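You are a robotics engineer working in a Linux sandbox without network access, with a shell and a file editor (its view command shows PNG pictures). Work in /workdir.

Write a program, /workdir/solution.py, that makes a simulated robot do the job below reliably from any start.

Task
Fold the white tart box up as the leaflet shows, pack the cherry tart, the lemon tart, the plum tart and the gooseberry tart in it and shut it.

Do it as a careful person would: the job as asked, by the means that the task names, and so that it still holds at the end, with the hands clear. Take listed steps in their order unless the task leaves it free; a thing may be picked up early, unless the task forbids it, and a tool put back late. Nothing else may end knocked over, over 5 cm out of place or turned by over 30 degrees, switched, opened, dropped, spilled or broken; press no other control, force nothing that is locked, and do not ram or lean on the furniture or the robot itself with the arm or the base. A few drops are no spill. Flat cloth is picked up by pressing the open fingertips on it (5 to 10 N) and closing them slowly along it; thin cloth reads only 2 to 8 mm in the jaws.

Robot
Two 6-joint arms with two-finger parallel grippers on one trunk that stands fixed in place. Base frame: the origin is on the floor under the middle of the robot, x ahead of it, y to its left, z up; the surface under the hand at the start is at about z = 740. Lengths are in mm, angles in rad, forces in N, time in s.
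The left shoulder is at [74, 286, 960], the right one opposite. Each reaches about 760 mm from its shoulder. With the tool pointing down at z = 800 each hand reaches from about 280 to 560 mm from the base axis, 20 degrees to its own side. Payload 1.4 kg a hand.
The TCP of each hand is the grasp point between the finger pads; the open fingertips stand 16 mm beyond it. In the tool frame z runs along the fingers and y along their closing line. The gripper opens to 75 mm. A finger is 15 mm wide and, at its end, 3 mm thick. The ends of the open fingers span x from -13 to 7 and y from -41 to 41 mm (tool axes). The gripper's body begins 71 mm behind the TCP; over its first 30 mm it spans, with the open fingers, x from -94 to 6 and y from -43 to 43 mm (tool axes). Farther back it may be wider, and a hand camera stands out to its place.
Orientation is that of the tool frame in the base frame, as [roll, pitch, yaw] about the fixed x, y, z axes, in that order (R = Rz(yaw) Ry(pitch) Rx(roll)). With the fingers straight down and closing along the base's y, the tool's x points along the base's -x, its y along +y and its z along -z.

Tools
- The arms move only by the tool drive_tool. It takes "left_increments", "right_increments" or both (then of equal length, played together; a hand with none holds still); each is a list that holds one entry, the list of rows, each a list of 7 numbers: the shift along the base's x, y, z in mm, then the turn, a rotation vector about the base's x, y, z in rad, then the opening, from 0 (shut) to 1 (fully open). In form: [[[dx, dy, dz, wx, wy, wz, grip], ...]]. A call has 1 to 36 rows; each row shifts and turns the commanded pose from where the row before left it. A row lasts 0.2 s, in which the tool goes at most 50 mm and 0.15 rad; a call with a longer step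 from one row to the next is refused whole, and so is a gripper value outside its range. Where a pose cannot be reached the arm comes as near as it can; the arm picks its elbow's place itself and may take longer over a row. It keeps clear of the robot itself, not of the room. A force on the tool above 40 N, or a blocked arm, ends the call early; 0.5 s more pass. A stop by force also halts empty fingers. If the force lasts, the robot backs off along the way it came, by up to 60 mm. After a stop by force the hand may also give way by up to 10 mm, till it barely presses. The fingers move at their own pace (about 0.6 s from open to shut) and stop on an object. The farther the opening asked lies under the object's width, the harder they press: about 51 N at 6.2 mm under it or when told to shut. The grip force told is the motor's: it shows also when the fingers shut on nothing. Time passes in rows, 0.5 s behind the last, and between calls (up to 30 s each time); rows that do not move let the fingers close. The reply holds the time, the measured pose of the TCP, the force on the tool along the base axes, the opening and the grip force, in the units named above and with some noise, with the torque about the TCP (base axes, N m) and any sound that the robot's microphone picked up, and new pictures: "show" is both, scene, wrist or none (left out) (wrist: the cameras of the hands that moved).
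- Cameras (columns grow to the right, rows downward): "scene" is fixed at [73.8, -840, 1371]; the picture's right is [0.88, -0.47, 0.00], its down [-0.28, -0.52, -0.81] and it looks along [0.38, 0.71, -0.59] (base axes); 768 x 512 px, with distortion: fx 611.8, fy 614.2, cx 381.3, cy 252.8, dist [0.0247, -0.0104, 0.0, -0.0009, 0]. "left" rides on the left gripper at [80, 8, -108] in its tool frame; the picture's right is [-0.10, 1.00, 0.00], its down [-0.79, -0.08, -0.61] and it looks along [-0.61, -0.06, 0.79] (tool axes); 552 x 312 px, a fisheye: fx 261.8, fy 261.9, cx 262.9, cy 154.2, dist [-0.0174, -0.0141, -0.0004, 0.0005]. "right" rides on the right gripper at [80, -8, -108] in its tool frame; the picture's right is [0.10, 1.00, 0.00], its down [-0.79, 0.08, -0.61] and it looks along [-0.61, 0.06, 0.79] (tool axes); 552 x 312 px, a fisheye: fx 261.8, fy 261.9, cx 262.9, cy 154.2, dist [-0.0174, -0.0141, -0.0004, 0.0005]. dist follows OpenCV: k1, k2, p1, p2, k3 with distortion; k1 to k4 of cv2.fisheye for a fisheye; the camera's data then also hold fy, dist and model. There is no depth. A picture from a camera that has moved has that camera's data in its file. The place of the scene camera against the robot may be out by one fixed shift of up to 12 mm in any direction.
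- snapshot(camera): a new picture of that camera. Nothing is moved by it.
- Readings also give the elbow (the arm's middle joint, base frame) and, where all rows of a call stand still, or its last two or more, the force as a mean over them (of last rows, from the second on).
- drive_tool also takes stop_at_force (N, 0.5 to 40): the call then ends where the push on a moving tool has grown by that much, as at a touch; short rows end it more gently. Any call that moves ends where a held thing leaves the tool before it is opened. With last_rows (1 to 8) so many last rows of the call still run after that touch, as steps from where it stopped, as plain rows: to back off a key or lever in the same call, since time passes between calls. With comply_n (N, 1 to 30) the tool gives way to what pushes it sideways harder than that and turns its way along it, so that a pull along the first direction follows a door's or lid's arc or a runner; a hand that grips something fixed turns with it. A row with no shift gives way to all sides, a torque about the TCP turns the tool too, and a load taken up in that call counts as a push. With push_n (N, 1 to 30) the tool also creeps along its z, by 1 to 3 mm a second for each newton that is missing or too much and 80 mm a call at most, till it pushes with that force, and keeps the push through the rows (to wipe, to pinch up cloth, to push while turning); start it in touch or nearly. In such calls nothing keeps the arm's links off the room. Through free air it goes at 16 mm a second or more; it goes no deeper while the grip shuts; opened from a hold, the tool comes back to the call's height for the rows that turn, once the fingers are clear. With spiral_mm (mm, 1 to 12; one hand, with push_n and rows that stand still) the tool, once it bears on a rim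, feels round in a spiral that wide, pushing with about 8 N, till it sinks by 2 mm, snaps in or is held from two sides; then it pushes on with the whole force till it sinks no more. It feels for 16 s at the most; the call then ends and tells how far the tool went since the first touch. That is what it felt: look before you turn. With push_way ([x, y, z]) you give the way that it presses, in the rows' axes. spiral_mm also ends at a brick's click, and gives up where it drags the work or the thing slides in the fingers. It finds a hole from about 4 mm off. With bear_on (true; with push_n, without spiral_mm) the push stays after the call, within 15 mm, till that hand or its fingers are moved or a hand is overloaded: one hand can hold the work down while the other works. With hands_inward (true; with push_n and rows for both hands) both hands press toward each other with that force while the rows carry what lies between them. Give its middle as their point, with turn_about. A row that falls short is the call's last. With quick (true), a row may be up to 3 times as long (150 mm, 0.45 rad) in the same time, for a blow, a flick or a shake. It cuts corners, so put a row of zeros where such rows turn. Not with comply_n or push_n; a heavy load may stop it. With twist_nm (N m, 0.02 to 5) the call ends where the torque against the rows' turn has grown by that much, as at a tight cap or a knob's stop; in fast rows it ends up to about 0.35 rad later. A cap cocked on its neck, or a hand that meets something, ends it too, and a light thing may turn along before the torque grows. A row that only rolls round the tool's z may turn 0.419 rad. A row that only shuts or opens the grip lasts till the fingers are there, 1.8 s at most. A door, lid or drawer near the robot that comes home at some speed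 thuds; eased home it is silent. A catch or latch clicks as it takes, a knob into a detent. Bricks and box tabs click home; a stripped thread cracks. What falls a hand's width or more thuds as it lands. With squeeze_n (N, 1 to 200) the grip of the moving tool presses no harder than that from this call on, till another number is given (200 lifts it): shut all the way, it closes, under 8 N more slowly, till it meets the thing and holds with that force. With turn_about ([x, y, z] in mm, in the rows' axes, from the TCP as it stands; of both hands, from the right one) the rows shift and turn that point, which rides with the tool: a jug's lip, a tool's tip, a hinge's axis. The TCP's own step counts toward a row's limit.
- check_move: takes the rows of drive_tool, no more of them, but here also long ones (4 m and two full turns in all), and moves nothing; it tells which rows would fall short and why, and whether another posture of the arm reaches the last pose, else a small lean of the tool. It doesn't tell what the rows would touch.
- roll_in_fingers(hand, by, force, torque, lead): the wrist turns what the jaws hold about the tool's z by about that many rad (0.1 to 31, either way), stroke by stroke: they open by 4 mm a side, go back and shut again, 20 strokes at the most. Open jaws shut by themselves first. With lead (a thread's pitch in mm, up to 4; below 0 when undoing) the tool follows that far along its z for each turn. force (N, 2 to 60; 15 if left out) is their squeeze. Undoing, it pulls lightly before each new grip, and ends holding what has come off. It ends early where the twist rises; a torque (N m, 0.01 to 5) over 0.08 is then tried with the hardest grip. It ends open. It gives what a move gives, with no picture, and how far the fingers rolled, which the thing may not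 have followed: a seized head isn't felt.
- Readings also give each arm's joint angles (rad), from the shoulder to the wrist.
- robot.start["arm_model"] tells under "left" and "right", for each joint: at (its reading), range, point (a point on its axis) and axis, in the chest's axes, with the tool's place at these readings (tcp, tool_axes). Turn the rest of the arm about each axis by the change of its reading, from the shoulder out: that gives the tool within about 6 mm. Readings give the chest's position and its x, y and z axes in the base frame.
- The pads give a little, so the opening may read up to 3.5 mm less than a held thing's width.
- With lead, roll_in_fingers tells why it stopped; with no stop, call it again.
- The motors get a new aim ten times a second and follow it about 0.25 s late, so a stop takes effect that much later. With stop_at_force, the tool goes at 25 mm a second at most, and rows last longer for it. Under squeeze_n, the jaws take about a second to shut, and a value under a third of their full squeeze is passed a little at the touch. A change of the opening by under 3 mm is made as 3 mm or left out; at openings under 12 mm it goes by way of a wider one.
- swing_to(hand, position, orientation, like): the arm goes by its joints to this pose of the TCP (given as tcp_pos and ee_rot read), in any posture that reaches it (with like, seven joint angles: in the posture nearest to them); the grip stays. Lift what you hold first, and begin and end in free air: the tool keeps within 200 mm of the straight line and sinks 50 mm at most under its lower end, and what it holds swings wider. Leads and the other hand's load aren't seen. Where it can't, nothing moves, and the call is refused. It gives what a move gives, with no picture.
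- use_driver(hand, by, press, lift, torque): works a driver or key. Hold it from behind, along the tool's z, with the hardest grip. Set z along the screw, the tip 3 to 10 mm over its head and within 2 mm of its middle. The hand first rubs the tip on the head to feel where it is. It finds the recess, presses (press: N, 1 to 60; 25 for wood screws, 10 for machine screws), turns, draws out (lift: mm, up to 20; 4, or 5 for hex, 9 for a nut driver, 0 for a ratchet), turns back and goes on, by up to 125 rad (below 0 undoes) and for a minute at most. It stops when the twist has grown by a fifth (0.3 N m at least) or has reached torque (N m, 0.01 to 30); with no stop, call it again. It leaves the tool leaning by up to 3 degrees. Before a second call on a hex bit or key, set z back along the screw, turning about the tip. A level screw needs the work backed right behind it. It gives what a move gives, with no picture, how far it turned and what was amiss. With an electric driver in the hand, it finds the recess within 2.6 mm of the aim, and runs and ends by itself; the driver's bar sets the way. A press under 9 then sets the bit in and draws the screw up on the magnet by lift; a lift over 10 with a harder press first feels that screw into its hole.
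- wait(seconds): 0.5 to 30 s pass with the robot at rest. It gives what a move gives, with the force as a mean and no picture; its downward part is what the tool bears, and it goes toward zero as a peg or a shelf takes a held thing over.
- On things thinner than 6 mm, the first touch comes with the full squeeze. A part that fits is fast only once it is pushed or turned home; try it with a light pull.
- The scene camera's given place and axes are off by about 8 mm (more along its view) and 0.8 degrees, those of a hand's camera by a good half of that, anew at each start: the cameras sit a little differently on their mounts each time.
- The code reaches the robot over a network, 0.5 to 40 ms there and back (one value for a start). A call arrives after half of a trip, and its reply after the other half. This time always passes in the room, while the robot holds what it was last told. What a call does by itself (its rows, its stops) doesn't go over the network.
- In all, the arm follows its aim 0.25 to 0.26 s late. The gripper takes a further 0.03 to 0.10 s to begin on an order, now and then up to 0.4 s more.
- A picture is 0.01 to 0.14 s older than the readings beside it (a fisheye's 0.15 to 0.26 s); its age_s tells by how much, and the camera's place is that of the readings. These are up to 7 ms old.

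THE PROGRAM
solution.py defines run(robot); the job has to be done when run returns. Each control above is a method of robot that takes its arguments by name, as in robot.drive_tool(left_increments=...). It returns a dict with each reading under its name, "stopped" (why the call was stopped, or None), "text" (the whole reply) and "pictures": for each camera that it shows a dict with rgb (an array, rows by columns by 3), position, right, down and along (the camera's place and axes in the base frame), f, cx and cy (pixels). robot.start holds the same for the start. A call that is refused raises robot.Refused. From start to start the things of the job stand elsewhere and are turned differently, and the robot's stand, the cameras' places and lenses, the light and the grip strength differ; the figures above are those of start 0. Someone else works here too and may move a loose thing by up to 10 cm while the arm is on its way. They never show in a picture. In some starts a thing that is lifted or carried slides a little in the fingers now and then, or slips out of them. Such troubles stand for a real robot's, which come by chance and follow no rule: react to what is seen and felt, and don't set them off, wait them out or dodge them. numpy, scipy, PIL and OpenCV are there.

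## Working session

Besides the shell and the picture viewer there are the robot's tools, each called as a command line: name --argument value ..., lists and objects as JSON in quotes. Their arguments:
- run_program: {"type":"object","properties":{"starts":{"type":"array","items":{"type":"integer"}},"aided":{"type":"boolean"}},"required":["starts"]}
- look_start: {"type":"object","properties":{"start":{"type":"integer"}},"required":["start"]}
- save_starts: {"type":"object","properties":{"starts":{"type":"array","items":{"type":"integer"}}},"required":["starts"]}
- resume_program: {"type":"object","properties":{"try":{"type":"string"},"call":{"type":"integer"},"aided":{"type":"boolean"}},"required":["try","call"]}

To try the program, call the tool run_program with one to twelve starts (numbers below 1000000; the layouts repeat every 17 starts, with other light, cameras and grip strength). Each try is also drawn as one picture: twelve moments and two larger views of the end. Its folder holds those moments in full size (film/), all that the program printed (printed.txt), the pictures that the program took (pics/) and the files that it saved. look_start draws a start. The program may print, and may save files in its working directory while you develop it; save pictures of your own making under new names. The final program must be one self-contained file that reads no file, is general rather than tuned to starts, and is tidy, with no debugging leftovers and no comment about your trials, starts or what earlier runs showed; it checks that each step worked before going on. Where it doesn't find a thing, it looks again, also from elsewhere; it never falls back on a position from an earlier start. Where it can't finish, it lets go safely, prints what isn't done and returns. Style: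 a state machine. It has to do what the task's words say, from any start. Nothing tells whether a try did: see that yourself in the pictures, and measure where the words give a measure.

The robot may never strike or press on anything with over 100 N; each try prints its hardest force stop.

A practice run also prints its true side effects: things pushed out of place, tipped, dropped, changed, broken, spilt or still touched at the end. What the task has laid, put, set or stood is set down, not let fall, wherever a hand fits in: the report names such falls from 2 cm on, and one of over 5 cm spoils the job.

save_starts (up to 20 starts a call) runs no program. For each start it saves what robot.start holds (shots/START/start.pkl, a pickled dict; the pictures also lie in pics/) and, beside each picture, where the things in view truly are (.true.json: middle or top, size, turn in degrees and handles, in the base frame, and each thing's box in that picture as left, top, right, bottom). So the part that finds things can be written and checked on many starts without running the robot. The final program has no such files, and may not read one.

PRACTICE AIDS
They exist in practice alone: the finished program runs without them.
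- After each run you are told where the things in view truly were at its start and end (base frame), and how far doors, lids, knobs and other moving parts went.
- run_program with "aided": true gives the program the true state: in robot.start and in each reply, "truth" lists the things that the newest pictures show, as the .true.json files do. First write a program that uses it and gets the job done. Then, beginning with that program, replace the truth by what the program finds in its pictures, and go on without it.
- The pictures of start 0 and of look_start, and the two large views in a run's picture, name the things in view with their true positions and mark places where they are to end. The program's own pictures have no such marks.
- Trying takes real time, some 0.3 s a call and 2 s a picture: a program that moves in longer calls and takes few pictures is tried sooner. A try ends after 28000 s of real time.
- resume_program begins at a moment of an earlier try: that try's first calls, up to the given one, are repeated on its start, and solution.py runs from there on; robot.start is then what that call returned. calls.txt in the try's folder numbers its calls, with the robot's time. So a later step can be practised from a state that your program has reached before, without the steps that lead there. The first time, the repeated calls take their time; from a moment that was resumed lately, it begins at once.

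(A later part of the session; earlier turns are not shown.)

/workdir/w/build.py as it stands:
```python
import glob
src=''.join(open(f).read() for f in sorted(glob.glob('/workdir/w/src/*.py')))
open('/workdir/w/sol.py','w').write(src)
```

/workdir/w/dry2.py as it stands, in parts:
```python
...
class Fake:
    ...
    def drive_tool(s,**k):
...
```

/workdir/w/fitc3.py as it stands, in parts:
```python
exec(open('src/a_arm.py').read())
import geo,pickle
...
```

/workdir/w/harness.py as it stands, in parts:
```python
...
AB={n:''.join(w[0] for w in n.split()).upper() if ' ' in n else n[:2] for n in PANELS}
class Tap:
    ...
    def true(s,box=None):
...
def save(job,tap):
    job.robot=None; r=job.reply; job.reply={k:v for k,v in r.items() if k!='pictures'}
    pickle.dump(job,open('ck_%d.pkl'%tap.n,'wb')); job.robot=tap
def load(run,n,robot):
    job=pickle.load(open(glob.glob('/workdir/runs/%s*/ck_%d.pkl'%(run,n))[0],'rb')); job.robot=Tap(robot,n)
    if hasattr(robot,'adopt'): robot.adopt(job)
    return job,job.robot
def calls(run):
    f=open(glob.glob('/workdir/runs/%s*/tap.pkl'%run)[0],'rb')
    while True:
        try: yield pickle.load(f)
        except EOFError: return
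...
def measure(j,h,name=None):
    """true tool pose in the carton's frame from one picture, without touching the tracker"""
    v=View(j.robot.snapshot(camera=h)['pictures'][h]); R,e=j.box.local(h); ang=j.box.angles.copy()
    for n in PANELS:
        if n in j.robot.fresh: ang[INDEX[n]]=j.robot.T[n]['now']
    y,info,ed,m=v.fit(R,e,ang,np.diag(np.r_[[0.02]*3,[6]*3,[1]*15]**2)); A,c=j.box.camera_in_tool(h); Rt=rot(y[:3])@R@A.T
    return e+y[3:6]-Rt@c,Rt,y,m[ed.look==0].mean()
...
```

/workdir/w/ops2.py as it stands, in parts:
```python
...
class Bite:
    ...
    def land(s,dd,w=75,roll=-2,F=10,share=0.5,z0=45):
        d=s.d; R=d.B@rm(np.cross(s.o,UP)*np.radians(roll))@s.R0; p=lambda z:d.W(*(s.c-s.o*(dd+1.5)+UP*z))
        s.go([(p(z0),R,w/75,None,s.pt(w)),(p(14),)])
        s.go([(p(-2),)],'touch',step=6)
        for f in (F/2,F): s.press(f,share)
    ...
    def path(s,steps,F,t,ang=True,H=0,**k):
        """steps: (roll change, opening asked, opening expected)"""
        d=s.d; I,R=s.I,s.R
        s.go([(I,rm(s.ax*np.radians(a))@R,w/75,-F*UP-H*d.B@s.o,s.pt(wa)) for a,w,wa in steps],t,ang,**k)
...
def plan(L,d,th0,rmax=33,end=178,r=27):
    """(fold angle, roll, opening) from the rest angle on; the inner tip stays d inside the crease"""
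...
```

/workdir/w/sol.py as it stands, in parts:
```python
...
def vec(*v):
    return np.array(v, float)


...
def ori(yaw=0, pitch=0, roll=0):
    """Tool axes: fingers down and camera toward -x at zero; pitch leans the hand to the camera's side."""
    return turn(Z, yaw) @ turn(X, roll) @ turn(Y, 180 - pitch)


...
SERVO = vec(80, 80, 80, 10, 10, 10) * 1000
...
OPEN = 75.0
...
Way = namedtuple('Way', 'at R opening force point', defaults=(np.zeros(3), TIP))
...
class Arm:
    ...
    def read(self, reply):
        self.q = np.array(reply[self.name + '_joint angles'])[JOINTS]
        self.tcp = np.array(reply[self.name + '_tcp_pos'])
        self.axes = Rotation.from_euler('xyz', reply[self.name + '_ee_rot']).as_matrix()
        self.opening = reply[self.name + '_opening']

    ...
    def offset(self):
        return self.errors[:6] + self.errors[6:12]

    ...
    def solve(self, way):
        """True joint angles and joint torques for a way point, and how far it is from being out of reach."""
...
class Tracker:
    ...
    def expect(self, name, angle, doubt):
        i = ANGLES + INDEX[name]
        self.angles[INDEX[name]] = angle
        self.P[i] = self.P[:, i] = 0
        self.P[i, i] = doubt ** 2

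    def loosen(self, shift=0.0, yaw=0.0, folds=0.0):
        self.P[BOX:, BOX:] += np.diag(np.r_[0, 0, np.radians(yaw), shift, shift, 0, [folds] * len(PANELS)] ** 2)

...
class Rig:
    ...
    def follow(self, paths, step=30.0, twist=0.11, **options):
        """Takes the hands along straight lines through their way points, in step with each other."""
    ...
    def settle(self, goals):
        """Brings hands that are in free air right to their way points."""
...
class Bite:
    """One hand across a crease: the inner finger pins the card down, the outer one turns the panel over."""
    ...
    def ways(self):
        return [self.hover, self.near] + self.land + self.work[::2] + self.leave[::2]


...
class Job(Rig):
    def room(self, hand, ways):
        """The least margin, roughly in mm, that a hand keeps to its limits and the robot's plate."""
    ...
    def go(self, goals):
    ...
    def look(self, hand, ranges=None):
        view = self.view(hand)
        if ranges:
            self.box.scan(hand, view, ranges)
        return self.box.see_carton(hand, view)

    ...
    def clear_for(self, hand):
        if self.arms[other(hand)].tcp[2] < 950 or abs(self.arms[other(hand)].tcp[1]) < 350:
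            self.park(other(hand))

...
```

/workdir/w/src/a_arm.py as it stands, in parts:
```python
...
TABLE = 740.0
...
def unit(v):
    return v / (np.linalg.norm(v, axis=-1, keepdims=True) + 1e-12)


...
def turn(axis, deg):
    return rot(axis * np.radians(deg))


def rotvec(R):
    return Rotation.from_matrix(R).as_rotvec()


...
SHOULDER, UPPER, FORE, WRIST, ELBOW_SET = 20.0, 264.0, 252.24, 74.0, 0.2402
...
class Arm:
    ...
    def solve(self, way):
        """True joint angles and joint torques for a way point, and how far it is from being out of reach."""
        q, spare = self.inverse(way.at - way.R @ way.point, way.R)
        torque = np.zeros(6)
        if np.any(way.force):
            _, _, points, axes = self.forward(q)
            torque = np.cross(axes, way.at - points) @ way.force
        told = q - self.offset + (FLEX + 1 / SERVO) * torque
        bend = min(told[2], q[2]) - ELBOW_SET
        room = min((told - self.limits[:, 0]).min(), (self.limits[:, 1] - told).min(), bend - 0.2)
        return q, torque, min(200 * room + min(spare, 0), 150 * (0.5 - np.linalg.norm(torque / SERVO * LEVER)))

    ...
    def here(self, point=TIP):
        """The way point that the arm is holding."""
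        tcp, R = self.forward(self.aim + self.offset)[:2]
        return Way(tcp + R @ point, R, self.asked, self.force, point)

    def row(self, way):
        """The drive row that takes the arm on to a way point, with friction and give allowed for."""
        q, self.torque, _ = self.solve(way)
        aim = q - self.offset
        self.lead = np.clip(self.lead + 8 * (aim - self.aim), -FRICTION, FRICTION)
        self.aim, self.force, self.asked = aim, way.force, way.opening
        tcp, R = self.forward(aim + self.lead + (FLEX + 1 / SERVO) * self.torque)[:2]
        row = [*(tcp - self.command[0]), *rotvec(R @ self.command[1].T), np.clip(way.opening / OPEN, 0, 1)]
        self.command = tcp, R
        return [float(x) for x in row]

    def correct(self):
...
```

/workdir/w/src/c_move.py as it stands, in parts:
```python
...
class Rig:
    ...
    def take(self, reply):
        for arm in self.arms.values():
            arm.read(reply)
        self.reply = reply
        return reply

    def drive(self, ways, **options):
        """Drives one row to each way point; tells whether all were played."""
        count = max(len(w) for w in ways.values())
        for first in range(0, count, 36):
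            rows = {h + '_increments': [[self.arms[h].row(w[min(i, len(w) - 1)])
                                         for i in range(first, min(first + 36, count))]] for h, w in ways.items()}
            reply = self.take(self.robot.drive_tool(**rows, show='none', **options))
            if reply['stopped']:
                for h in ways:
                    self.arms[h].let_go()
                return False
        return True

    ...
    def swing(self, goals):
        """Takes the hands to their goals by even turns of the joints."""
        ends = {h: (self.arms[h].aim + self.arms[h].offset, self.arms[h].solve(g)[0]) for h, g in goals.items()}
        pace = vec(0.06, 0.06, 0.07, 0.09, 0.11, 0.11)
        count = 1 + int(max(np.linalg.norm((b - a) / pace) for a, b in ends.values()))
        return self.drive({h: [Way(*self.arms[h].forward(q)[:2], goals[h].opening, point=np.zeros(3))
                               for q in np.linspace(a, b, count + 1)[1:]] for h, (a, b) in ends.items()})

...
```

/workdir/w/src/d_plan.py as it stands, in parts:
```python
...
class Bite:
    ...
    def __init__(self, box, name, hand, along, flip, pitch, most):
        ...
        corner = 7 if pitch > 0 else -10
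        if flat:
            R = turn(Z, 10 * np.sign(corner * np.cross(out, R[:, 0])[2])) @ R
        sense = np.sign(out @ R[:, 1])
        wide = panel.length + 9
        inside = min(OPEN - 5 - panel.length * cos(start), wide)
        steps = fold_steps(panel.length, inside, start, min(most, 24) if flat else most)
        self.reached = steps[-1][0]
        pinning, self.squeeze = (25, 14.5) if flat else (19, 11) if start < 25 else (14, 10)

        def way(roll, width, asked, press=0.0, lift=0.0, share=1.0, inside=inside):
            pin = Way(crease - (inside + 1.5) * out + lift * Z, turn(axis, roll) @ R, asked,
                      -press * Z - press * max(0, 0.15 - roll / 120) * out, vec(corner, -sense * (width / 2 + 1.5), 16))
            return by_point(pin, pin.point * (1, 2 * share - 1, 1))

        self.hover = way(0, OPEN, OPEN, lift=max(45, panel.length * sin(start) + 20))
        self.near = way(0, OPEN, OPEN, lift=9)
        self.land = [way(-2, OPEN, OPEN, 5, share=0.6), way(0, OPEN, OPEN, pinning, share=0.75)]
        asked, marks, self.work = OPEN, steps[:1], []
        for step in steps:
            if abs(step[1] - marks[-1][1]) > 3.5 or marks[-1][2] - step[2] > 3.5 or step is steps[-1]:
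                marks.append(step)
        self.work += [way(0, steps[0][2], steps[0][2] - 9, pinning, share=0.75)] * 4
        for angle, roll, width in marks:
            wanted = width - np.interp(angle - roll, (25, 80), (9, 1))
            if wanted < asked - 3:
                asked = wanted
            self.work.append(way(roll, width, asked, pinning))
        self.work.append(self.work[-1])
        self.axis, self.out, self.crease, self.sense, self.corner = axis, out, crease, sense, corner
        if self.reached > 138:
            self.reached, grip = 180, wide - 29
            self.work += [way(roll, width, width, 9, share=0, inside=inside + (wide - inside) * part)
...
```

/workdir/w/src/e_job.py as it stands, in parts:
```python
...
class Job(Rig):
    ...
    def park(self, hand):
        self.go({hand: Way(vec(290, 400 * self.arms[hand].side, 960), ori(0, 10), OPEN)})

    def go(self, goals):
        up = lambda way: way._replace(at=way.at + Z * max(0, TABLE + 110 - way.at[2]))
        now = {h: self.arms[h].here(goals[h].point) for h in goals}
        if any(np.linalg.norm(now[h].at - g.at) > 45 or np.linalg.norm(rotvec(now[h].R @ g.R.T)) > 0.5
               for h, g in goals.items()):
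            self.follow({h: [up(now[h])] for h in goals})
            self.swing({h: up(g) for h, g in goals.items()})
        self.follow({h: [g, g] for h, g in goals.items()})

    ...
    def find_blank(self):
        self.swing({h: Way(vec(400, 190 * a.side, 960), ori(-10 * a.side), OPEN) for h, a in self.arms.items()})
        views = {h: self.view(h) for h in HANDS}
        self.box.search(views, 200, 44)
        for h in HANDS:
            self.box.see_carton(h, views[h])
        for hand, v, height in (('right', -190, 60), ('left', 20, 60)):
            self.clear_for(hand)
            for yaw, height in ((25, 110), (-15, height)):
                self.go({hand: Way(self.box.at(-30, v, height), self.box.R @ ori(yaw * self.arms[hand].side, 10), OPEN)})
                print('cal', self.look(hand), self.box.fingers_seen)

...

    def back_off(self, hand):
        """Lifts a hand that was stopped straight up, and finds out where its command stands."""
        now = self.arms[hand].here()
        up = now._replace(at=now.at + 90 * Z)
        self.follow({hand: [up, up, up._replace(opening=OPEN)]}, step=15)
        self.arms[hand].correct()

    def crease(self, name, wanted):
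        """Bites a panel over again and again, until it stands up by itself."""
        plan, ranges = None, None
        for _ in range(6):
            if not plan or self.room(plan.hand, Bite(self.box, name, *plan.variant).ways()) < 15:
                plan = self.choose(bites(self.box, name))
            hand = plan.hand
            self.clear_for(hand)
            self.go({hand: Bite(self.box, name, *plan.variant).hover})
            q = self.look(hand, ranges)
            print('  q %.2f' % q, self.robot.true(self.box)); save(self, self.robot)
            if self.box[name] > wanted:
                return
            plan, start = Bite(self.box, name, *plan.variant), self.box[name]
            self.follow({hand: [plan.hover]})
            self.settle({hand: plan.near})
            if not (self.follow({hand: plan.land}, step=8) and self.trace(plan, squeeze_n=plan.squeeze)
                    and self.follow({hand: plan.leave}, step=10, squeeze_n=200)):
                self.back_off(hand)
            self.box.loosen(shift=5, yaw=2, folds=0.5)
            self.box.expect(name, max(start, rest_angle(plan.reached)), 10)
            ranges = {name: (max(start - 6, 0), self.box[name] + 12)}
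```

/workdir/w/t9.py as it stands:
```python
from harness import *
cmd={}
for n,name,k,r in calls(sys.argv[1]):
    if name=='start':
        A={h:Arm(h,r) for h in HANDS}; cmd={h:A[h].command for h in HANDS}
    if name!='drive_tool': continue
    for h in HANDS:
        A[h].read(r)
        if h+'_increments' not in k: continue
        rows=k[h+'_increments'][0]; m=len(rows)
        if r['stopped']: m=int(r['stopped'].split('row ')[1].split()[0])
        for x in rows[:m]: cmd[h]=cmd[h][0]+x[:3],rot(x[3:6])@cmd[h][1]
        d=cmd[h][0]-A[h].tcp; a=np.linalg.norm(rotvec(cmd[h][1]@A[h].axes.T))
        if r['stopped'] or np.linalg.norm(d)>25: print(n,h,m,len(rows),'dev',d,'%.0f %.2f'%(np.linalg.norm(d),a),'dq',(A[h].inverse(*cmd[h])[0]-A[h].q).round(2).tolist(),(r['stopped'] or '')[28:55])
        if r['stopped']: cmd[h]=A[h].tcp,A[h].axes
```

```bash
cd /workdir; grep -v '^$' runs/045_start14/printed.txt | head -50; cat > /workdir/solution.py <<'E'
import sys; sys.path.insert(0,'/workdir/w')
from harness import *
def state(s,p,w):
    h=p.hand; a=s.arms[h]; B=s.box.R
    t,R,y,q=measure(s,h); o=B.T@p.out
    tip=lambda k:t+R@vec(p.corner,k*p.sense*(a.opening/2+1.5),16)-B.T@(p.crease-s.box.origin)
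    pin,ou=tip(-1),tip(1)
    print('   th %3.0f roll %.1f/%.0f w %.1f/%.0f g%2.0f in %.1f z %.1f out %.1f z %.1f slide %.0f'%(s.robot.T.get(p.name,{'now':-99})['now'],np.degrees(np.arcsin(R[2,1]*p.sense)),np.degrees(np.arcsin(w.R[2,1]*p.sense)),a.opening,w.opening,s.reply[h+'_grip_force'],-pin@o,pin[2],ou@o,ou[2],y[3:6]@o),np.array(s.reply[h+'_force']))
def trace(s,p,**k):
    h=p.hand; print(p.name,p.variant,'plan %.0f'%p.reached); state(s,p,p.land[-1])
    n=len(p.work); cuts=[4,6,8,n]
    for i,e in zip([0]+cuts,cuts):
        if not s.follow({h:p.work[i:e]},step=8,**k): return False
        state(s,p,p.work[min(e,n)-1])
    return True
Job.trace=trace
def run(robot):
    j,tap=load('047',29,robot); Tap.strict=False
    for var in (('left',60,180,5,38),('left',30,180,-5,38),('right',-30,0,5,38)):
        j.box.expect('near side',0,1); p=Bite(j.box,'near side',*var); h=p.hand; print('room',j.room(h,p.ways()))
        j.clear_for(h); j.go({h:p.hover}); j.look(h); p=Bite(j.box,'near side',*var)
        j.follow({h:[p.hover]}); j.settle({h:p.near}); j.follow({h:p.land},step=8); j.trace(p,squeeze_n=p.squeeze); j.follow({h:p.leave},step=10,squeeze_n=200); j.box.loosen(5,2,.5)
E
ls runs/047_start14/ck*
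```

```text
flap right (-40, 0, -5, 40) plan 62
   th   1 roll -1/-0 w 66.3/0 g14 in 26.6 z -0.9 slide 1
   th  14 roll 6/7 w 65.8/0 g10 in 27.1 z -1.3 slide 3
   th   0 roll 18/18 w 47.8/0 g 0 in 24.3 z -2.3 slide -1
   th   0 roll 27/30 w 28.1/0 g 0 in 22.5 z -1.3 slide -3
   th   0 roll 36/39 w 6.8/0 g 0 in 19.6 z -0.9 slide -5
   th   0 roll 36/39 w 0.0/0 g 2 in 20.1 z -2.5 slide -7
q 0.94 #30 rest 0/1
flap right (-40, 0, -5, 40) plan 63
   th   1 roll -1/-0 w 68.9/0 g14 in 24.5 z -0.9 slide 2
   th  14 roll 6/7 w 68.1/0 g10 in 25.0 z -0.8 slide 2
   th   3 roll 18/18 w 47.3/0 g 0 in 22.7 z -1.2 slide -1
   th   3 roll 28/30 w 27.3/0 g 0 in 21.6 z 1.5 slide -4
   th   3 roll 36/39 w 4.4/0 g 0 in 18.8 z 2.5 slide -5
   th   3 roll 36/39 w 0.0/0 g30 in 19.9 z 0.3 slide -8
q 0.95 #54 rest 3/5
flap right (-40, 0, -5, 40) plan 67
   th   2 roll -0/-0 w 71.2/0 g13 in 25.9 z -1.2 slide 2
   th  15 roll 7/7 w 70.5/0 g 8 in 26.4 z -1.0 slide 3
   th   3 roll 18/18 w 51.7/0 g 0 in 24.0 z -1.1 slide 0
   th   3 roll 28/29 w 29.4/0 g 0 in 22.2 z 1.4 slide -3
   th   3 roll 36/38 w 5.7/0 g 0 in 20.2 z 3.1 slide -6
   th   3 roll 36/38 w 0.0/0 g15 in 21.3 z 1.3 slide -8
q 0.94 #78 rest 3/5
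flap right (-40, 0, -5, 40) plan 67
   th   4 roll -1/-0 w 67.9/0 g14 in 26.7 z -1.5 slide 1
   th  15 roll 6/7 w 66.8/0 g 9 in 27.0 z -1.9 slide 2
   th   4 roll 18/18 w 51.7/0 g 0 in 24.7 z -2.1 slide -1
   th   4 roll 27/29 w 28.6/0 g 0 in 23.0 z -2.0 slide -4
   th   4 roll 36/38 w 6.5/0 g 0 in 19.9 z -0.1 slide -6
   th   4 roll 36/38 w 0.0/0 g 7 in 20.7 z -2.3 slide -8
q 0.93 #102 rest 4/4
flap right (-40, 0, -5, 40) plan 66
   th   5 roll -1/0 w 69.2/0 g 7 in 27.8 z -1.7 slide 1
   th  16 roll 7/7 w 66.3/0 g 9 in 26.4 z -2.0 slide 0
   th  11 roll 19/18 w 43.4/0 g 0 in 16.7 z -2.1 slide 0
   th  11 roll 28/29 w 23.4/0 g 0 in 15.5 z -0.5 slide -2
   th  11 roll 37/38 w 0.0/0 g41 in 12.8 z 0.7 slide -5
   th  11 roll 37/38 w 0.0/0 g42 in 13.9 z -0.7 slide -6
q 0.94 #126 rest 11/24
true [412, 28] y-8 est [403, 16] y-9.5 fl=11/24 NBE=0/3
far side left (60, 0, 5, 40) plan 52
   th   1 roll 0/-0 w 73.6/0 g11 in 23.5 z -5.5 slide 3
   th   0 roll 7/9 w 51.2/0 g 0 in 20.9 z -5.5 slide 1
   th   0 roll 18/22 w 22.1/0 g 0 in 18.4 z -5.0 slide 0
   th   0 roll 30/36 w 0.8/0 g 0 in 17.1 z -4.9 slide -1
   th   0 roll 34/39 w 0.8/0 g 0 in 16.9 z -4.6 slide -1
q 0.95 #152 rest 0/-0
far side right (-60, 0, 5, 40) plan 52
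   th   1 roll -0/-0 w 69.7/0 g11 in 19.6 z -0.1 slide -1
runs/047_start14/ck_29.pkl
runs/047_start14/ck_40.pkl
runs/047_start14/ck_51.pkl
runs/047_start14/ck_62.pkl
runs/047_start14/ck_73.pkl
runs/047_start14/ck_84.pkl
```

resume_program --try "047_start14" --call 29 --aided true

```text
start 14: the program crashed; ended at 42 s after 0 calls; force stops 0; side effects: none; picture: runs/048_start14/film.png
truly, at the start (base frame, mm): white tart box middle [415.0, 49.0, 741.0], turned 170.0 degrees; cherry tart middle [439.0, 442.0, 750.0], turned 147.0 degrees; white tart box inside top [414.0, 47.0, 743.0], turned 170.0 degrees; lemon tart middle [543.0, 374.0, 750.0], turned -117.0 degrees; plum tart middle [332.0, -359.0, 750.0], turned -134.0 degrees; gooseberry tart middle [640.0, -308.0, 750.0], turned 64.0 degrees; white tart box right front ear middle [330.0, 179.0, 741.0], turned to -0.0 degrees (shut 90.0, open 0.0); white tart box wall top middle [440.0, 187.0, 741.0], turned to -0.0 degrees (shut 90.0, open 0.0); white tart box front wall middle [435.0, 159.0, 741.0], turned to -0.0 degrees (shut 90.0, open 0.0); white tart box inner wall middle [445.0, 215.0, 741.0], turned to -0.0 degrees (shut 90.0, open 0.0); white tart box right lid wing middle [279.0, -153.0, 741.0], turned to 0.0 degrees (shut 90.0, open 0.0); white tart box right side middle [309.0, 68.0, 741.0], turned to -0.0 degrees (shut 90.0, open 0.0); white tart box right back ear middle [289.0, -42.0, 741.0], turned to 0.0 degrees (shut 90.0, open 0.0); white tart box lid middle [375.0, -167.0, 741.0], turned to 0.0 degrees (shut 90.0, open 0.0); white tart box back wall middle [394.0, -62.0, 741.0], turned to -0.0 degrees (shut 90.0, open 0.0); white tart box lid flap middle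 [356.0, -268.0, 741.0], turned to 0.0 degrees (shut 90.0, open 0.0)
truly, at the end (base frame, mm): white tart box middle [415.0, 49.0, 741.0], turned 170.0 degrees; white tart box inside top [414.0, 47.0, 743.0], turned 170.0 degrees; lemon tart middle [543.0, 374.0, 750.0], turned -117.0 degrees; plum tart middle [332.0, -359.0, 750.0], turned -134.0 degrees; gooseberry tart middle [640.0, -308.0, 750.0], turned 64.0 degrees; white tart box right front ear middle [330.0, 179.0, 741.0], turned to -0.0 degrees (shut 90.0, open 0.0); white tart box right side middle [309.0, 68.0, 741.0], turned to -0.0 degrees (shut 90.0, open 0.0); white tart box front wall middle [435.0, 159.0, 741.0], turned to -0.0 degrees (shut 90.0, open 0.0); white tart box wall top middle [440.0, 187.0, 741.0], turned to -0.0 degrees (shut 90.0, open 0.0); white tart box inner wall middle [445.0, 215.0, 741.0], turned to -0.0 degrees (shut 90.0, open 0.0); white tart box right back ear middle [289.0, -42.0, 741.0], turned to 0.0 degrees (shut 90.0, open 0.0); white tart box back wall middle [394.0, -62.0, 741.0], turned to -0.0 degrees (shut 90.0, open 0.0); white tart box left front ear middle [540.0, 140.0, 741.0], turned to -0.0 degrees (shut 90.0, open 0.0); white tart box left side middle [520.0, 29.0, 741.0], turned to -0.0 degrees (shut 90.0, open 0.0); white tart box lid flap middle [356.0, -268.0, 741.0], turned to 0.0 degrees (shut 90.0, open 0.0); white tart box left back ear middle [500.0, -81.0, 741.0], turned to 0.0 degrees (shut 90.0, open 0.0)
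truly, parts that move: white tart box right front ear turns from 90 (shut) to 0 (open) degrees: -0 at the start, -0 to -0 on the way, -0 at the end; white tart box wall top turns from 90 (shut) to 0 (open) degrees: -0 at the start, -0 to -0 on the way, -0 at the end; white tart box front wall turns from 90 (shut) to 0 (open) degrees: -0 at the start, -0 to -0 on the way, -0 at the end; white tart box inner wall turns from 90 (shut) to 0 (open) degrees: -0 at the start, -0 to -0 on the way, -0 at the end; white tart box right lid wing turns from 90 (shut) to 0 (open) degrees: 0 at the start, 0 to 0 on the way, 0 at the end; white tart box right side turns from 90 (shut) to 0 (open) degrees: -0 at the start, -0 to -0 on the way, -0 at the end; white tart box right back ear turns from 90 (shut) to 0 (open) degrees: 0 at the start, 0 to 0 on the way, 0 at the end; white tart box lid turns from 90 (shut) to 0 (open) degrees: 0 at the start, 0 to 0 on the way, 0 at the end
Traceback (most recent call last):
  File "solution.py", line 18, in run
    j,tap=load('047',29,robot); Tap.strict=False
          ~~~~^^^^^^^^^^^^^^^^
  File "/workdir/w/harness.py", line 42, in load
    if hasattr(robot,'adopt'): robot.adopt(job)
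                               ~~~~~~~~~~~^^^^^
TypeError: Robot.__getattr__.<locals>.call() takes 0 positional arguments but 1 was given
```

```bash
cd /workdir; sed -i "s/if hasattr(robot,'adopt'): robot.adopt(job)/if type(robot).__name__=='Fake': robot.adopt(job)/" w/harness.py; cd w; python dry2.py 14 | grep -v '   th'
```

```text
room 31.93821251410881
near side ('left', 60, 180, 5, 38) plan 32
room 23.979491749391023
near side ('left', 30, 180, -5, 38) plan 32
room 28.915397720173274
near side ('right', -30, 0, 5, 38) plan 32
14 dry done 32 calls 217 rows 0 s
```

resume_program --try "047_start14" --call 29 --aided true

```text
start 14: the program ran to its end; ended at 108 s after 55 calls; force stops 0; side effects: none; picture: runs/049_start14/film.png
truly, at the start (base frame, mm): white tart box middle [415.0, 49.0, 741.0], turned 170.0 degrees; cherry tart middle [439.0, 442.0, 750.0], turned 147.0 degrees; white tart box inside top [414.0, 47.0, 743.0], turned 170.0 degrees; lemon tart middle [543.0, 374.0, 750.0], turned -117.0 degrees; plum tart middle [332.0, -359.0, 750.0], turned -134.0 degrees; gooseberry tart middle [640.0, -308.0, 750.0], turned 64.0 degrees; white tart box right front ear middle [330.0, 179.0, 741.0], turned to -0.0 degrees (shut 90.0, open 0.0); white tart box wall top middle [440.0, 187.0, 741.0], turned to -0.0 degrees (shut 90.0, open 0.0); white tart box front wall middle [435.0, 159.0, 741.0], turned to -0.0 degrees (shut 90.0, open 0.0); white tart box inner wall middle [445.0, 215.0, 741.0], turned to -0.0 degrees (shut 90.0, open 0.0); white tart box right lid wing middle [279.0, -153.0, 741.0], turned to 0.0 degrees (shut 90.0, open 0.0); white tart box right side middle [309.0, 68.0, 741.0], turned to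 -0.0 degrees (shut 90.0, open 0.0); white tart box right back ear middle [289.0, -42.0, 741.0], turned to 0.0 degrees (shut 90.0, open 0.0); white tart box lid middle [375.0, -167.0, 741.0], turned to 0.0 degrees (shut 90.0, open 0.0); white tart box back wall middle [394.0, -62.0, 741.0], turned to -0.0 degrees (shut 90.0, open 0.0); white tart box lid flap middle [356.0, -268.0, 741.0], turned to 0.0 degrees (shut 90.0, open 0.0)
truly, at the end (base frame, mm): white tart box middle [415.0, 49.0, 742.0], turned 170.0 degrees; cherry tart middle [439.0, 442.0, 750.0], turned 147.0 degrees; white tart box inside top [414.0, 47.0, 743.0], turned 170.0 degrees; lemon tart middle [543.0, 374.0, 750.0], turned -117.0 degrees; plum tart middle [332.0, -359.0, 750.0], turned -134.0 degrees; gooseberry tart middle [640.0, -308.0, 750.0], turned 64.0 degrees; white tart box right side middle [310.0, 68.0, 747.0], turned to 12.9 degrees (shut 90.0, open 0.0); white tart box right back ear middle [290.0, -42.0, 747.0], turned to 0.0 degrees (shut 90.0, open 0.0); white tart box back wall middle [394.0, -62.0, 741.0], turned to -0.0 degrees (shut 90.0, open 0.0); white tart box right front ear middle [330.0, 178.0, 747.0], turned to 0.1 degrees (shut 90.0, open 0.0); white tart box front wall middle [435.0, 159.0, 742.0], turned to 0.0 degrees (shut 90.0, open 0.0); white tart box right lid wing middle [279.0, -153.0, 742.0], turned to 0.0 degrees (shut 90.0, open 0.0); white tart box wall top middle [440.0, 187.0, 742.0], turned to -0.0 degrees (shut 90.0, open 0.0); white tart box left side middle [520.0, 29.0, 742.0], turned to 0.0 degrees (shut 90.0, open 0.0); white tart box lid middle [375.0, -167.0, 741.0], turned to 0.0 degrees (shut 90.0, open 0.0); white tart box inner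 wall middle [445.0, 215.0, 742.0], turned to -0.0 degrees (shut 90.0, open 0.0)
truly, parts that move: white tart box right front ear turns from 90 (shut) to 0 (open) degrees: -0 at the start, -0 to 0.1 on the way, 0.1 at the end; white tart box wall top turns from 90 (shut) to 0 (open) degrees: -0 at the start, -0 to -0 on the way, -0 at the end; white tart box front wall turns from 90 (shut) to 0 (open) degrees: -0 at the start, -0 to -0 on the way, 0 at the end; white tart box inner wall turns from 90 (shut) to 0 (open) degrees: -0 at the start, -0 to -0 on the way, -0 at the end; white tart box right lid wing turns from 90 (shut) to 0 (open) degrees: 0 at the start, 0 to 0 on the way, 0 at the end; white tart box right side turns from 90 (shut) to 0 (open) degrees: -0 at the start, -0 to 36.4 on the way, 12.9 at the end; white tart box right back ear turns from 90 (shut) to 0 (open) degrees: 0 at the start, 0 to 0 on the way, 0 at the end; white tart box lid turns from 90 (shut) to 0 (open) degrees: 0 at the start, 0 to 0 on the way, 0 at the end
room 31.93821251410881
near side ('left', 60, 180, 5, 38) plan 32
   th   0 roll 0.4/-0 w 74.6/75 g 0 in 20.2 z 1.9 out 56.2 z 2.5 slide -2 [-6.1  1.6 27.2]
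   th  -0 roll 0.6/-0 w 62.7/61 g 0 in 19.9 z 1.8 out 44.7 z 2.5 slide -2 [-3.7  1.6 26.1]
   th   0 roll 3.8/4 w 62.4/61 g 0 in 20.1 z 1.6 out 44.1 z 5.9 slide -1 [-3.   0.1 26.1]
   th   0 roll 12.7/13 w 62.1/61 g 0 in 20.0 z 1.3 out 42.4 z 15.6 slide -2 [-1.4  0.6 25.9]
   th   0 roll 23.3/24 w 61.9/61 g 0 in 19.7 z 0.7 out 38.8 z 26.4 slide -2 [-1.5  0.4 25.6]
room 23.992249475650123
near side ('left', 30, 180, -5, 38) plan 32
   th   0 roll -1.0/-0 w 74.4/75 g 0 in 20.2 z 1.0 out 56.0 z -0.4 slide -0 [-6.2  2.3 27.3]
   th   0 roll -1.2/-0 w 69.4/61 g 9 in 20.1 z 0.9 out 51.2 z -0.6 slide -1 [-6.5  1.2 27.2]
   th   7 roll 3.8/4 w 69.4/61 g 9 in 20.4 z 1.0 out 50.8 z 5.8 slide -0 [-3.3 -0.6 25.1]
   th  18 roll 11.7/13 w 68.4/61 g11 in 20.2 z 0.7 out 48.6 z 15.2 slide -1 [-2.6 -0.7 26.1]
   th   3 roll 22.6/24 w 61.6/61 g 0 in 20.2 z 0.0 out 38.5 z 24.9 slide -2 [-0.3 -0.5 25.9]
room 28.98153076046773
near side ('right', -30, 0, 5, 38) plan 33
   th   3 roll -1.5/0 w 74.6/75 g 0 in 18.8 z 6.4 out 57.6 z 4.3 slide 1 [-7.4 -0.3 28.6]
   th   3 roll -1.8/0 w 69.7/61 g16 in 18.7 z 6.3 out 52.8 z 4.1 slide 1 [-6.1  0.6 26.6]
   th  10 roll 2.7/4 w 69.4/61 g14 in 19.3 z 7.2 out 51.9 z 10.6 slide 2 [-4.1 -0.6 27.4]
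   th  22 roll 10.9/13 w 68.6/61 g 8 in 20.1 z 6.9 out 49.0 z 20.4 slide 1 [-4.  -0.6 28. ]
   th  36 roll 22.7/24 w 64.0/61 g 9 in 19.1 z 7.1 out 41.4 z 32.9 slide -2 [-0.9 -1.6 26.3]
```

```bash
cd /workdir/w; python - <<'E'
s=open('src/d_plan.py').read()
s=s.replace("(25, 14.5) if flat else (19, 11) if start < 25 else (14, 10)","(26, 17) if flat else (20, 12) if start < 25 else (14, 10)")
s=s.replace("self.land = [way(-2, OPEN, OPEN, 5, share=0.6), way(0, OPEN, OPEN, pinning, share=0.75)]","self.land = [way(dip, OPEN, OPEN, 5, share=0.6), way(dip, OPEN, OPEN, pinning, share=0.85)]")
s=s.replace("self.near = way(0, OPEN, OPEN, lift=9)","dip = -3.0 if flat else -1.0\n        self.near = way(dip, OPEN, OPEN, lift=11)")
s=s.replace("[way(0, steps[0][2], steps[0][2] - 9, pinning, share=0.75)] * 4","[way(dip, steps[0][2], steps[0][2] - 12, pinning, share=0.85)] * 4")
s=s.replace("(25, 80), (9, 1))","(25, 80), (12, 1))")
open('src/d_plan.py','w').write(s)
s=open('src/e_job.py').read()
s=s.replace("print('  q %.2f' % q, self.robot.true(self.box)); save(self, self.robot)","self.note(name, q)")
s=s.replace("                print('cal', self.look(hand), self.box.fingers_seen)","                self.look(hand)")
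s=s.replace("        self.go({hand: Way(vec(290, 400 * self.arms[hand].side, 960), ori(0, 10), OPEN)})","        self.go({hand: Way(vec(290, 400 * self.arms[hand].side, 960), ori(0, 10), OPEN)})")
open('src/e_job.py','w').write(s)
s=open('harness.py').read()
s+='''
def note(j,name,q):
    t=j.robot; save(j,t); print('  #%d q%.2f %s %.0f/%.0f'%(t.n,q,AB[name],t.T[name]['now'] if name in t.fresh else -99,j.box[name]))
def state(s,p,w):
    h=p.hand; a=s.arms[h]; B=s.box.R
    t,R,y,q=measure(s,h); o=B.T@p.out
    tip=lambda k:t+R@vec(p.corner,k*p.sense*(a.opening/2+1.5),16)-B.T@(p.crease-s.box.origin)
    pin,ou=tip(-1),tip(1)
    print(' | th%.0f r%.0f/%.0f w%.0f/%.0f g%.0f in%.0f z%.0f sl%.0f'%(s.robot.T.get(p.name,{'now':-99})['now'],np.degrees(np.arcsin(R[2,1]*p.sense)),np.degrees(np.arcsin(w.R[2,1]*p.sense)),a.opening,w.opening,s.reply[h+'_grip_force'],-pin@o,pin[2],y[3:6]@o),end='')
def trace(s,p,**k):
    h=p.hand; print(h[0],*p.variant[1:],'plan %.0f'%p.reached,end='')
    n=len(p.work); cuts=[n-6,n] if p.reached==180 else [n]
    for i,e in zip([0]+cuts,cuts):
        if not s.follow({h:p.work[i:e]},step=8,**k): return False
        state(s,p,p.work[e-1])
    return True
Job.note=note; Job.trace=trace
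'''
open('harness.py','w').write(s)
E
cat > /workdir/solution.py <<'E'
import sys; sys.path.insert(0,'/workdir/w')
from harness import *
def run(robot):
    j,tap=load('047',29,robot); Tap.strict=False
    for name in ('near side','far side','flap','near wing','far wing'):
        j.crease(name,82); print(tap.true(j.box))
E
python dry2.py 14 | cut -c1-100 | grep -e '!' -e done -e TROUB -e Error
```

```text
  !call 37 {'reach left': -3} [[521.0, 84.0, 861.0], [296.0, -405.0, 976.0]]
14 dry done 132 calls 1225 rows 2 s
```

resume_program --try "047_start14" --call 29 --aided true

```text
start 14: the program crashed; ended at 103 s after 43 calls; force stops 1, the hardest at 40 N; side effects: gk carton right side is still touched; picture: runs/050_start14/film.png
truly, at the start (base frame, mm): white tart box middle [415.0, 49.0, 741.0], turned 170.0 degrees; cherry tart middle [439.0, 442.0, 750.0], turned 147.0 degrees; white tart box inside top [414.0, 47.0, 743.0], turned 170.0 degrees; lemon tart middle [543.0, 374.0, 750.0], turned -117.0 degrees; plum tart middle [332.0, -359.0, 750.0], turned -134.0 degrees; gooseberry tart middle [640.0, -308.0, 750.0], turned 64.0 degrees; white tart box right front ear middle [330.0, 179.0, 741.0], turned to -0.0 degrees (shut 90.0, open 0.0); white tart box wall top middle [440.0, 187.0, 741.0], turned to -0.0 degrees (shut 90.0, open 0.0); white tart box front wall middle [435.0, 159.0, 741.0], turned to -0.0 degrees (shut 90.0, open 0.0); white tart box inner wall middle [445.0, 215.0, 741.0], turned to -0.0 degrees (shut 90.0, open 0.0); white tart box right lid wing middle [279.0, -153.0, 741.0], turned to 0.0 degrees (shut 90.0, open 0.0); white tart box right side middle [309.0, 68.0, 741.0], turned to -0.0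 degrees (shut 90.0, open 0.0); white tart box right back ear middle [289.0, -42.0, 741.0], turned to 0.0 degrees (shut 90.0, open 0.0); white tart box lid middle [375.0, -167.0, 741.0], turned to 0.0 degrees (shut 90.0, open 0.0); white tart box back wall middle [394.0, -62.0, 741.0], turned to -0.0 degrees (shut 90.0, open 0.0); white tart box lid flap middle [356.0, -268.0, 741.0], turned to 0.0 degrees (shut 90.0, open 0.0)
truly, at the end (base frame, mm): white tart box middle [422.0, 49.0, 741.0], turned 170.0 degrees; cherry tart middle [439.0, 442.0, 750.0], turned 147.0 degrees; white tart box inside top [422.0, 47.0, 743.0], turned 170.0 degrees; plum tart middle [332.0, -359.0, 750.0], turned -134.0 degrees; gooseberry tart middle [640.0, -308.0, 750.0], turned 64.0 degrees; white tart box right side middle [334.0, 65.0, 766.0], turned to 72.5 degrees (shut 90.0, open 0.0); white tart box right front ear middle [354.0, 175.0, 766.0], turned to 0.0 degrees (shut 90.0, open 0.0); white tart box front wall middle [442.0, 159.0, 742.0], turned to 0.2 degrees (shut 90.0, open 0.0); white tart box wall top middle [447.0, 188.0, 742.0], turned to 0.0 degrees (shut 90.0, open 0.0); white tart box inner wall middle [452.0, 216.0, 742.0], turned to 0.0 degrees (shut 90.0, open 0.0); white tart box right back ear middle [314.0, -45.0, 766.0], turned to 0.0 degrees (shut 90.0, open 0.0); white tart box back wall middle [402.0, -62.0, 741.0], turned to -0.0 degrees (shut 90.0, open 0.0); white tart box left side middle [527.0, 30.0, 742.0], turned to 0.0 degrees (shut 90.0, open 0.0); white tart box left front ear middle [547.0, 141.0, 742.0], turned to 0.2 degrees (shut 90.0, open 0.0); white tart box left back ear middle [507.0, -80.0, 742.0], turned to 0.0 degrees (shut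 90.0, open 0.0); white tart box lid flap middle [365.0, -268.0, 742.0], turned to 0.0 degrees (shut 90.0, open 0.0)
truly, parts that move: white tart box right front ear turns from 90 (shut) to 0 (open) degrees: -0 at the start, -0 to -0 on the way, 0 at the end; white tart box wall top turns from 90 (shut) to 0 (open) degrees: -0 at the start, -0 to -0 on the way, 0 at the end; white tart box front wall turns from 90 (shut) to 0 (open) degrees: -0 at the start, -0 to 0.4 on the way, 0.2 at the end; white tart box inner wall turns from 90 (shut) to 0 (open) degrees: -0 at the start, -0 to -0 on the way, 0 at the end; white tart box right lid wing turns from 90 (shut) to 0 (open) degrees: 0 at the start, 0 to 0.1 on the way, 0.1 at the end; white tart box right side turns from 90 (shut) to 0 (open) degrees: -0 at the start, -0 to 72.6 on the way, 72.5 at the end; white tart box right back ear turns from 90 (shut) to 0 (open) degrees: 0 at the start, 0 to 0 on the way, 0 at the end; white tart box lid turns from 90 (shut) to 0 (open) degrees: 0 at the start, 0 to 0 on the way, 0 at the end
  #31 q0.88 NS -0/-0
l 60 180 5 38 plan 32 | th1 r23/24 w59/58 g0 in20 z0 sl-4  #42 q0.83 NS 1/0
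l 60 180 5 38 plan 32 | th36 r24/24 w60/58 g8 in14 z2 sl-3  #53 q0.83 NS 13/13
l 60 180 5 38 plan 63 | th65 r37/37 w57/54 g3 in18 z2 sl-2  #64 q0.81 NS 29/34
l 60 180 5 38 plan 128  #70 >> stopped in row 17 (left hand): the force on the tool passed its limit at 40 N (the readings are from after the stop); the commanded pose is now the measured one 
  #71 >> None left hand out of reach, approached as far as the arm can: row 1 (row 1: joint 4 at its end (1 is at the shoulder); short by 20.0 mm and 0.017 rad)
Traceback (most recent call last):
  File "solution.py", line 6, in run
    j.crease(name,82); print(tap.true(j.box))
    ~~~~~~~~^^^^^^^^^
  File "/workdir/w/sol.py", line 877, in crease
    self.go({hand: Bite(self.box, name, *plan.variant).hover})
    ~~~~~~~^^^^^^^^^^^^^^^^^^^^^^^^^^^^^^^^^^^^^^^^^^^^^^^^^^^
  File "/workdir/w/sol.py", line 836, in go
    self.follow({h: [up(now[h])] for h in goals})
    ~~~~~~~~~~~^^^^^^^^^^^^^^^^^^^^^^^^^^^^^^^^^^
  File "/workdir/w/sol.py", line 675, in follow
    return self.drive(rows, **options)
           ~~~~~~~~~~^^^^^^^^^^^^^^^^^
  File "/workdir/w/sol.py", line 657, in drive
    reply = self.take(self.robot.drive_tool(**rows, show='none', **options))
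                      ~~~~~~~~~~~~~~~~~~~~~^^^^^^^^^^^^^^^^^^^^^^^^^^^^^^^^
  File "/workdir/w/harness.py", line 23, in call
    s.n+=1; r=f(**k); s.note(name,k,r); return r
              ~^^^^^
Refused: row 1 steps farther than a row can; nothing moved
```

```bash
cd /workdir/w; python t9.py 050 2>&1 | tail -3; python - <<'E'
from harness import *
j=pickle.load(open(glob.glob('/workdir/runs/050*/ck_64.pkl')[0],'rb'))
print(j.arms['left'].limits.T.tolist(), j.arms['left'].offset.round(3).tolist())
p=Bite(j.box,'near side','left',60,180,5,38); a=j.arms['left']
for w in p.land+p.work[3::2]:
    q,t,room=a.solve(w); print((q-a.offset).round(2).tolist(),(t/SERVO).round(2).tolist(),round(room),round(w.opening))
for n,name,k,r in calls('050'):
    if n in (69,70): print(r['text'][:420]); print(len(k['left_increments'][0]))
E
```

```text
69 left 7 7 dev [-14.7   5.6 -22.6] 28 0.06 dq [-0.0, 0.06, 0.03, -0.04, -0.04, -0.0] 
70 left 17 22 dev [ 46.5 -15.3 -64. ] 81 0.21 dq [-0.02, 0.13, -0.11, -0.2, 0.02, -0.06] ): the force on the tool pa
71 left 8 8 dev [ 1.6 -0.8 95.8] 96 0.01 dq [-0.0, -0.15, -0.11, 0.25, 0.0, 0.0] 
[[-2.58309, -1.53589, 0.03491, -1.53589, 0.03491, -2.05949], [3.01942, 2.05949, 3.05433, 1.53589, 3.10669, 2.05949]] [0.019, -0.008, 0.007, -0.003, 0.016, 0.061]
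[0.67, 0.56, 2.06, 0.47, 1.49, -1.15] [-0.0, 0.02, 0.01, -0.02, -0.01, -0.0] 69 75
[0.67, 0.56, 2.06, 0.47, 1.49, -1.15] [-0.0, 0.05, 0.02, -0.03, -0.04, -0.01] 57 75
[0.67, 0.57, 2.05, 0.47, 1.49, -1.15] [-0.0, 0.05, 0.02, -0.03, -0.04, -0.01] 57 59
[0.65, 0.61, 1.95, 0.6, 1.45, -1.17] [-0.0, 0.06, 0.02, -0.03, -0.04, -0.01] 56 61
[0.62, 0.7, 1.78, 0.8, 1.4, -1.21] [-0.0, 0.06, 0.03, -0.06, -0.04, -0.01] 54 61
[0.59, 0.81, 1.6, 0.99, 1.35, -1.24] [0.0, 0.06, 0.03, -0.08, -0.03, -0.02] 52 57
[0.56, 0.95, 1.37, 1.22, 1.31, -1.29] [0.0, 0.06, 0.02, -0.13, -0.02, -0.03] 48 54
[0.54, 1.15, 1.05, 1.5, 1.27, -1.33] [0.0, 0.06, 0.02, -0.18, -0.0, -0.04] 42 45
[0.53, 1.24, 0.9, 1.61, 1.26, -1.35] [0.0, 0.06, 0.02, -0.2, -0.0, -0.04] 29 37
[0.53, 1.27, 0.86, 1.62, 1.26, -1.35] [0.0, 0.06, 0.02, -0.21, 0.0, -0.04] 27 33
[0.52, 1.29, 0.83, 1.64, 1.27, -1.36] [0.0, 0.06, 0.02, -0.21, 0.0, -0.04] 25 24
[0.52, 1.3, 0.82, 1.64, 1.27, -1.36] [0.0, 0.06, 0.02, -0.21, 0.0, -0.04] 25 24
t: 98.5
left_tcp_pos: [332.2, 117.5, 756.9]
left_ee_rot: [3.13, 0.094, 1.327]
left_force: [-4.1, 0.6, 18.4]
left_torque: [-0.07, -0.64, 0.01]
left_opening: 73.8
left_grip_force: 0.0
left_joint angles: [0.672, 0.559, 0.0, 2.068, 0.464, 1.491, -1.141]
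left_elbow: [185.0, 201.2, 1184.0]
right_tcp_pos: [301.8, -403.6, 977.8]
right_ee_rot: [3.138, 0.206, -3.141]
right_force: [0.2, 0.4, 0.0]
right_torque: [0.02, -0.02, 0.0
7
t: 102.3
left_tcp_pos: [346.8, 115.3, 774.1]
left_ee_rot: [-2.43, 0.101, 1.414]
left_force: [1.9, -0.2, 2.3]
left_torque: [-0.08, -0.16, -0.06]
left_opening: 38.0
left_grip_force: 1.3
left_joint angles: [0.538, 1.187, 0.0, 1.014, 1.593, 1.251, -1.337]
left_elbow: [287.1, 164.1, 1058.7]
right_tcp_pos: [301.8, -403.8, 977.7]
right_ee_rot: [3.138, 0.206, -3.141]
right_force: [-0.1, -0.3, 0.7]
right_torque: [0.05, -0.03,
22
```

```bash
cd /workdir/w; python - <<'E'
s=open('src/a_arm.py').read()
s=s.replace("""        bend = min(told[2], q[2]) - ELBOW_SET
        room = min((told - self.limits[:, 0]).min(), (self.limits[:, 1] - told).min(), bend - 0.2)
""","""        low, high = np.minimum(told, q - self.offset + 0.03), np.maximum(told, q - self.offset - 0.03)
        room = min((low - self.limits[:, 0]).min(), (self.limits[:, 1] - high).min(), low[2] - ELBOW_SET - 0.2)
""")
s=s.replace("""        return [float(x) for x in row]
""","""        return np.array(row)
""")
open('src/a_arm.py','w').write(s)
s=open('src/c_move.py').read()
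i=s.index("        count = max(len(w) for w in ways.values())"); k=s.index("            if reply['stopped']:")
s=s[:i]+"""        rows = {h: [] for h in ways}
        for i in range(max(len(w) for w in ways.values())):
            steps = {h: self.arms[h].row(w[min(i, len(w) - 1)]) for h, w in ways.items()}
            parts = 1 + int(max(max(np.linalg.norm(s[:3]) / 49, np.linalg.norm(s[3:6]) / 0.148) for s in steps.values()))
            for h, step in steps.items():
                rows[h] += [np.r_[step[:6] / parts, step[6]].tolist()] * parts
        for first in range(0, len(rows[h]), 36):
            calls = {h + '_increments': [rows[h][first:first + 36]] for h in ways}
            reply = self.take(self.robot.drive_tool(**calls, show='none', **options))
"""+s[k:]
open('src/c_move.py','w').write(s)
s=open('src/d_plan.py').read()
s=s.replace("dip = -3.0 if flat else -1.0","dip = -4.0 if flat else -1.0")
s=s.replace("""        self.work += [way(dip, steps[0][2], steps[0][2] - 12, pinning, share=0.85)] * 4
""","""        self.work += [way(dip * part, steps[0][2], steps[0][2] - less, pinning, share=0.85) for part, less in (
            (1, 4), (1, 4), (0.9, 4), (0.8, 8), (0.65, 8), (0.5, 12), (0.35, 12), (0.2, 12))[::1 if flat else 2]]
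""")
open('src/d_plan.py','w').write(s)
s=open('src/e_job.py').read()
i=s.index("    def back_off"); k=s.index("    def crease")
s=s[:i]+'''    def back_off(self, goals):
        """Takes hands that were stopped into free air, and finds out where their commands stand."""
        self.swing(goals)
        self.settle(goals)

'''+s[k:]
s=s.replace("self.back_off(hand)","self.back_off({hand: plan.leave[-1]})")
s=s.replace("""        up = lambda way: way._replace(at=way.at + Z * max(0, TABLE + 110 - way.at[2]))
        now = {h: self.arms[h].here(goals[h].point) for h in goals}
        if any(np.linalg.norm(now[h].at - g.at) > 45 or np.linalg.norm(rotvec(now[h].R @ g.R.T)) > 0.5
               for h, g in goals.items()):
            self.follow({h: [up(now[h])] for h in goals})
            self.swing({h: up(g) for h, g in goals.items()})
""","""        now = {h: self.arms[h].here(goals[h].point) for h in goals}
        if any(np.linalg.norm(now[h].at - g.at) > 45 or np.linalg.norm(rotvec(now[h].R @ g.R.T)) > 0.5
               for h, g in goals.items()):
            self.swing({h: self.above(h, now[h]) for h in goals})
            self.swing({h: self.above(h, g) for h, g in goals.items()})
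""")
s=s.replace("""    def go(self, goals):""","""    def above(self, hand, way, height=110):
        \"\"\"The way point lifted clear of the carton, and drawn back as far as the arm needs for that.\"\"\"
        way = way._replace(at=way.at + Z * max(0, TABLE + height - way.at[2]))
        inward = unit((self.arms[hand].root - way.at) * (1, 1, 0))
        for back in range(0, 100, 10):
            drawn = way._replace(at=way.at + back * inward, R=turn(np.cross(Z, inward), back / 4) @ way.R)
            if self.arms[hand].solve(drawn)[2] > 6:
                return drawn
        return way

    def go(self, goals):""")
open('src/e_job.py','w').write(s)
E
python dry2.py 14 | cut -c1-40 | paste - - - - 
```

```text
  #30 q1.00 NS -0/-0	l 60 180 5 38 plan 32 | th-0 r-0/24 w58/	r -60 0 20 38 plan 63 | th-0 r0/37 w54/5	r -60 0 20 38 plan 127 | th-0 r0/38 w22/
r -60 0 20 38 plan 180 | th-0 r0/26 w27/	true [415, 47] y-10 est [410, 40] y-12.0	  #66 q1.00 FS -99/0	l 60 0 -5 38 plan 32 | th-99 r-0/24 w58/
l 60 0 -5 38 plan 63 | th-99 r-0/37 w54/	l 60 0 -5 38 plan 127 | th-99 r-0/38 w22	l 60 0 -5 38 plan 180 | th-99 r-0/26 w27	true [415, 47] y-10 est [410, 40] y-12.0
  #97 q1.00 fl 0/-0	r -40 0 5 38 plan 38 | th0 r-0/23 w58/58	r -40 0 5 38 plan 80 | th0 r-0/38 w49/49	r -40 0 5 38 plan 180 | th0 r-0/38 w15/1
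true [415, 47] y-10 est [410, 40] y-12.0	  #119 q1.00 NW 0/0	r -232 0 5 38 plan 38 | th0 r0/24 w58/58	r -232 0 5 38 plan 78 | th0 r0/37 w49/49
r -232 0 5 38 plan 180 | th0 r0/38 w17/1	true [415, 47] y-10 est [410, 40] y-12.0	  #141 q1.00 FW -99/0	r -258 0 5 38 plan 38 | th-99 r-0/24 w58
r -258 0 5 38 plan 78 | th-99 r-0/37 w49	r -258 0 5 38 plan 180 | th-99 r-0/38 w1	true [415, 47] y-10 est [410, 40] y-12.0	14 dry done 131 calls 1242 rows 2 s
```

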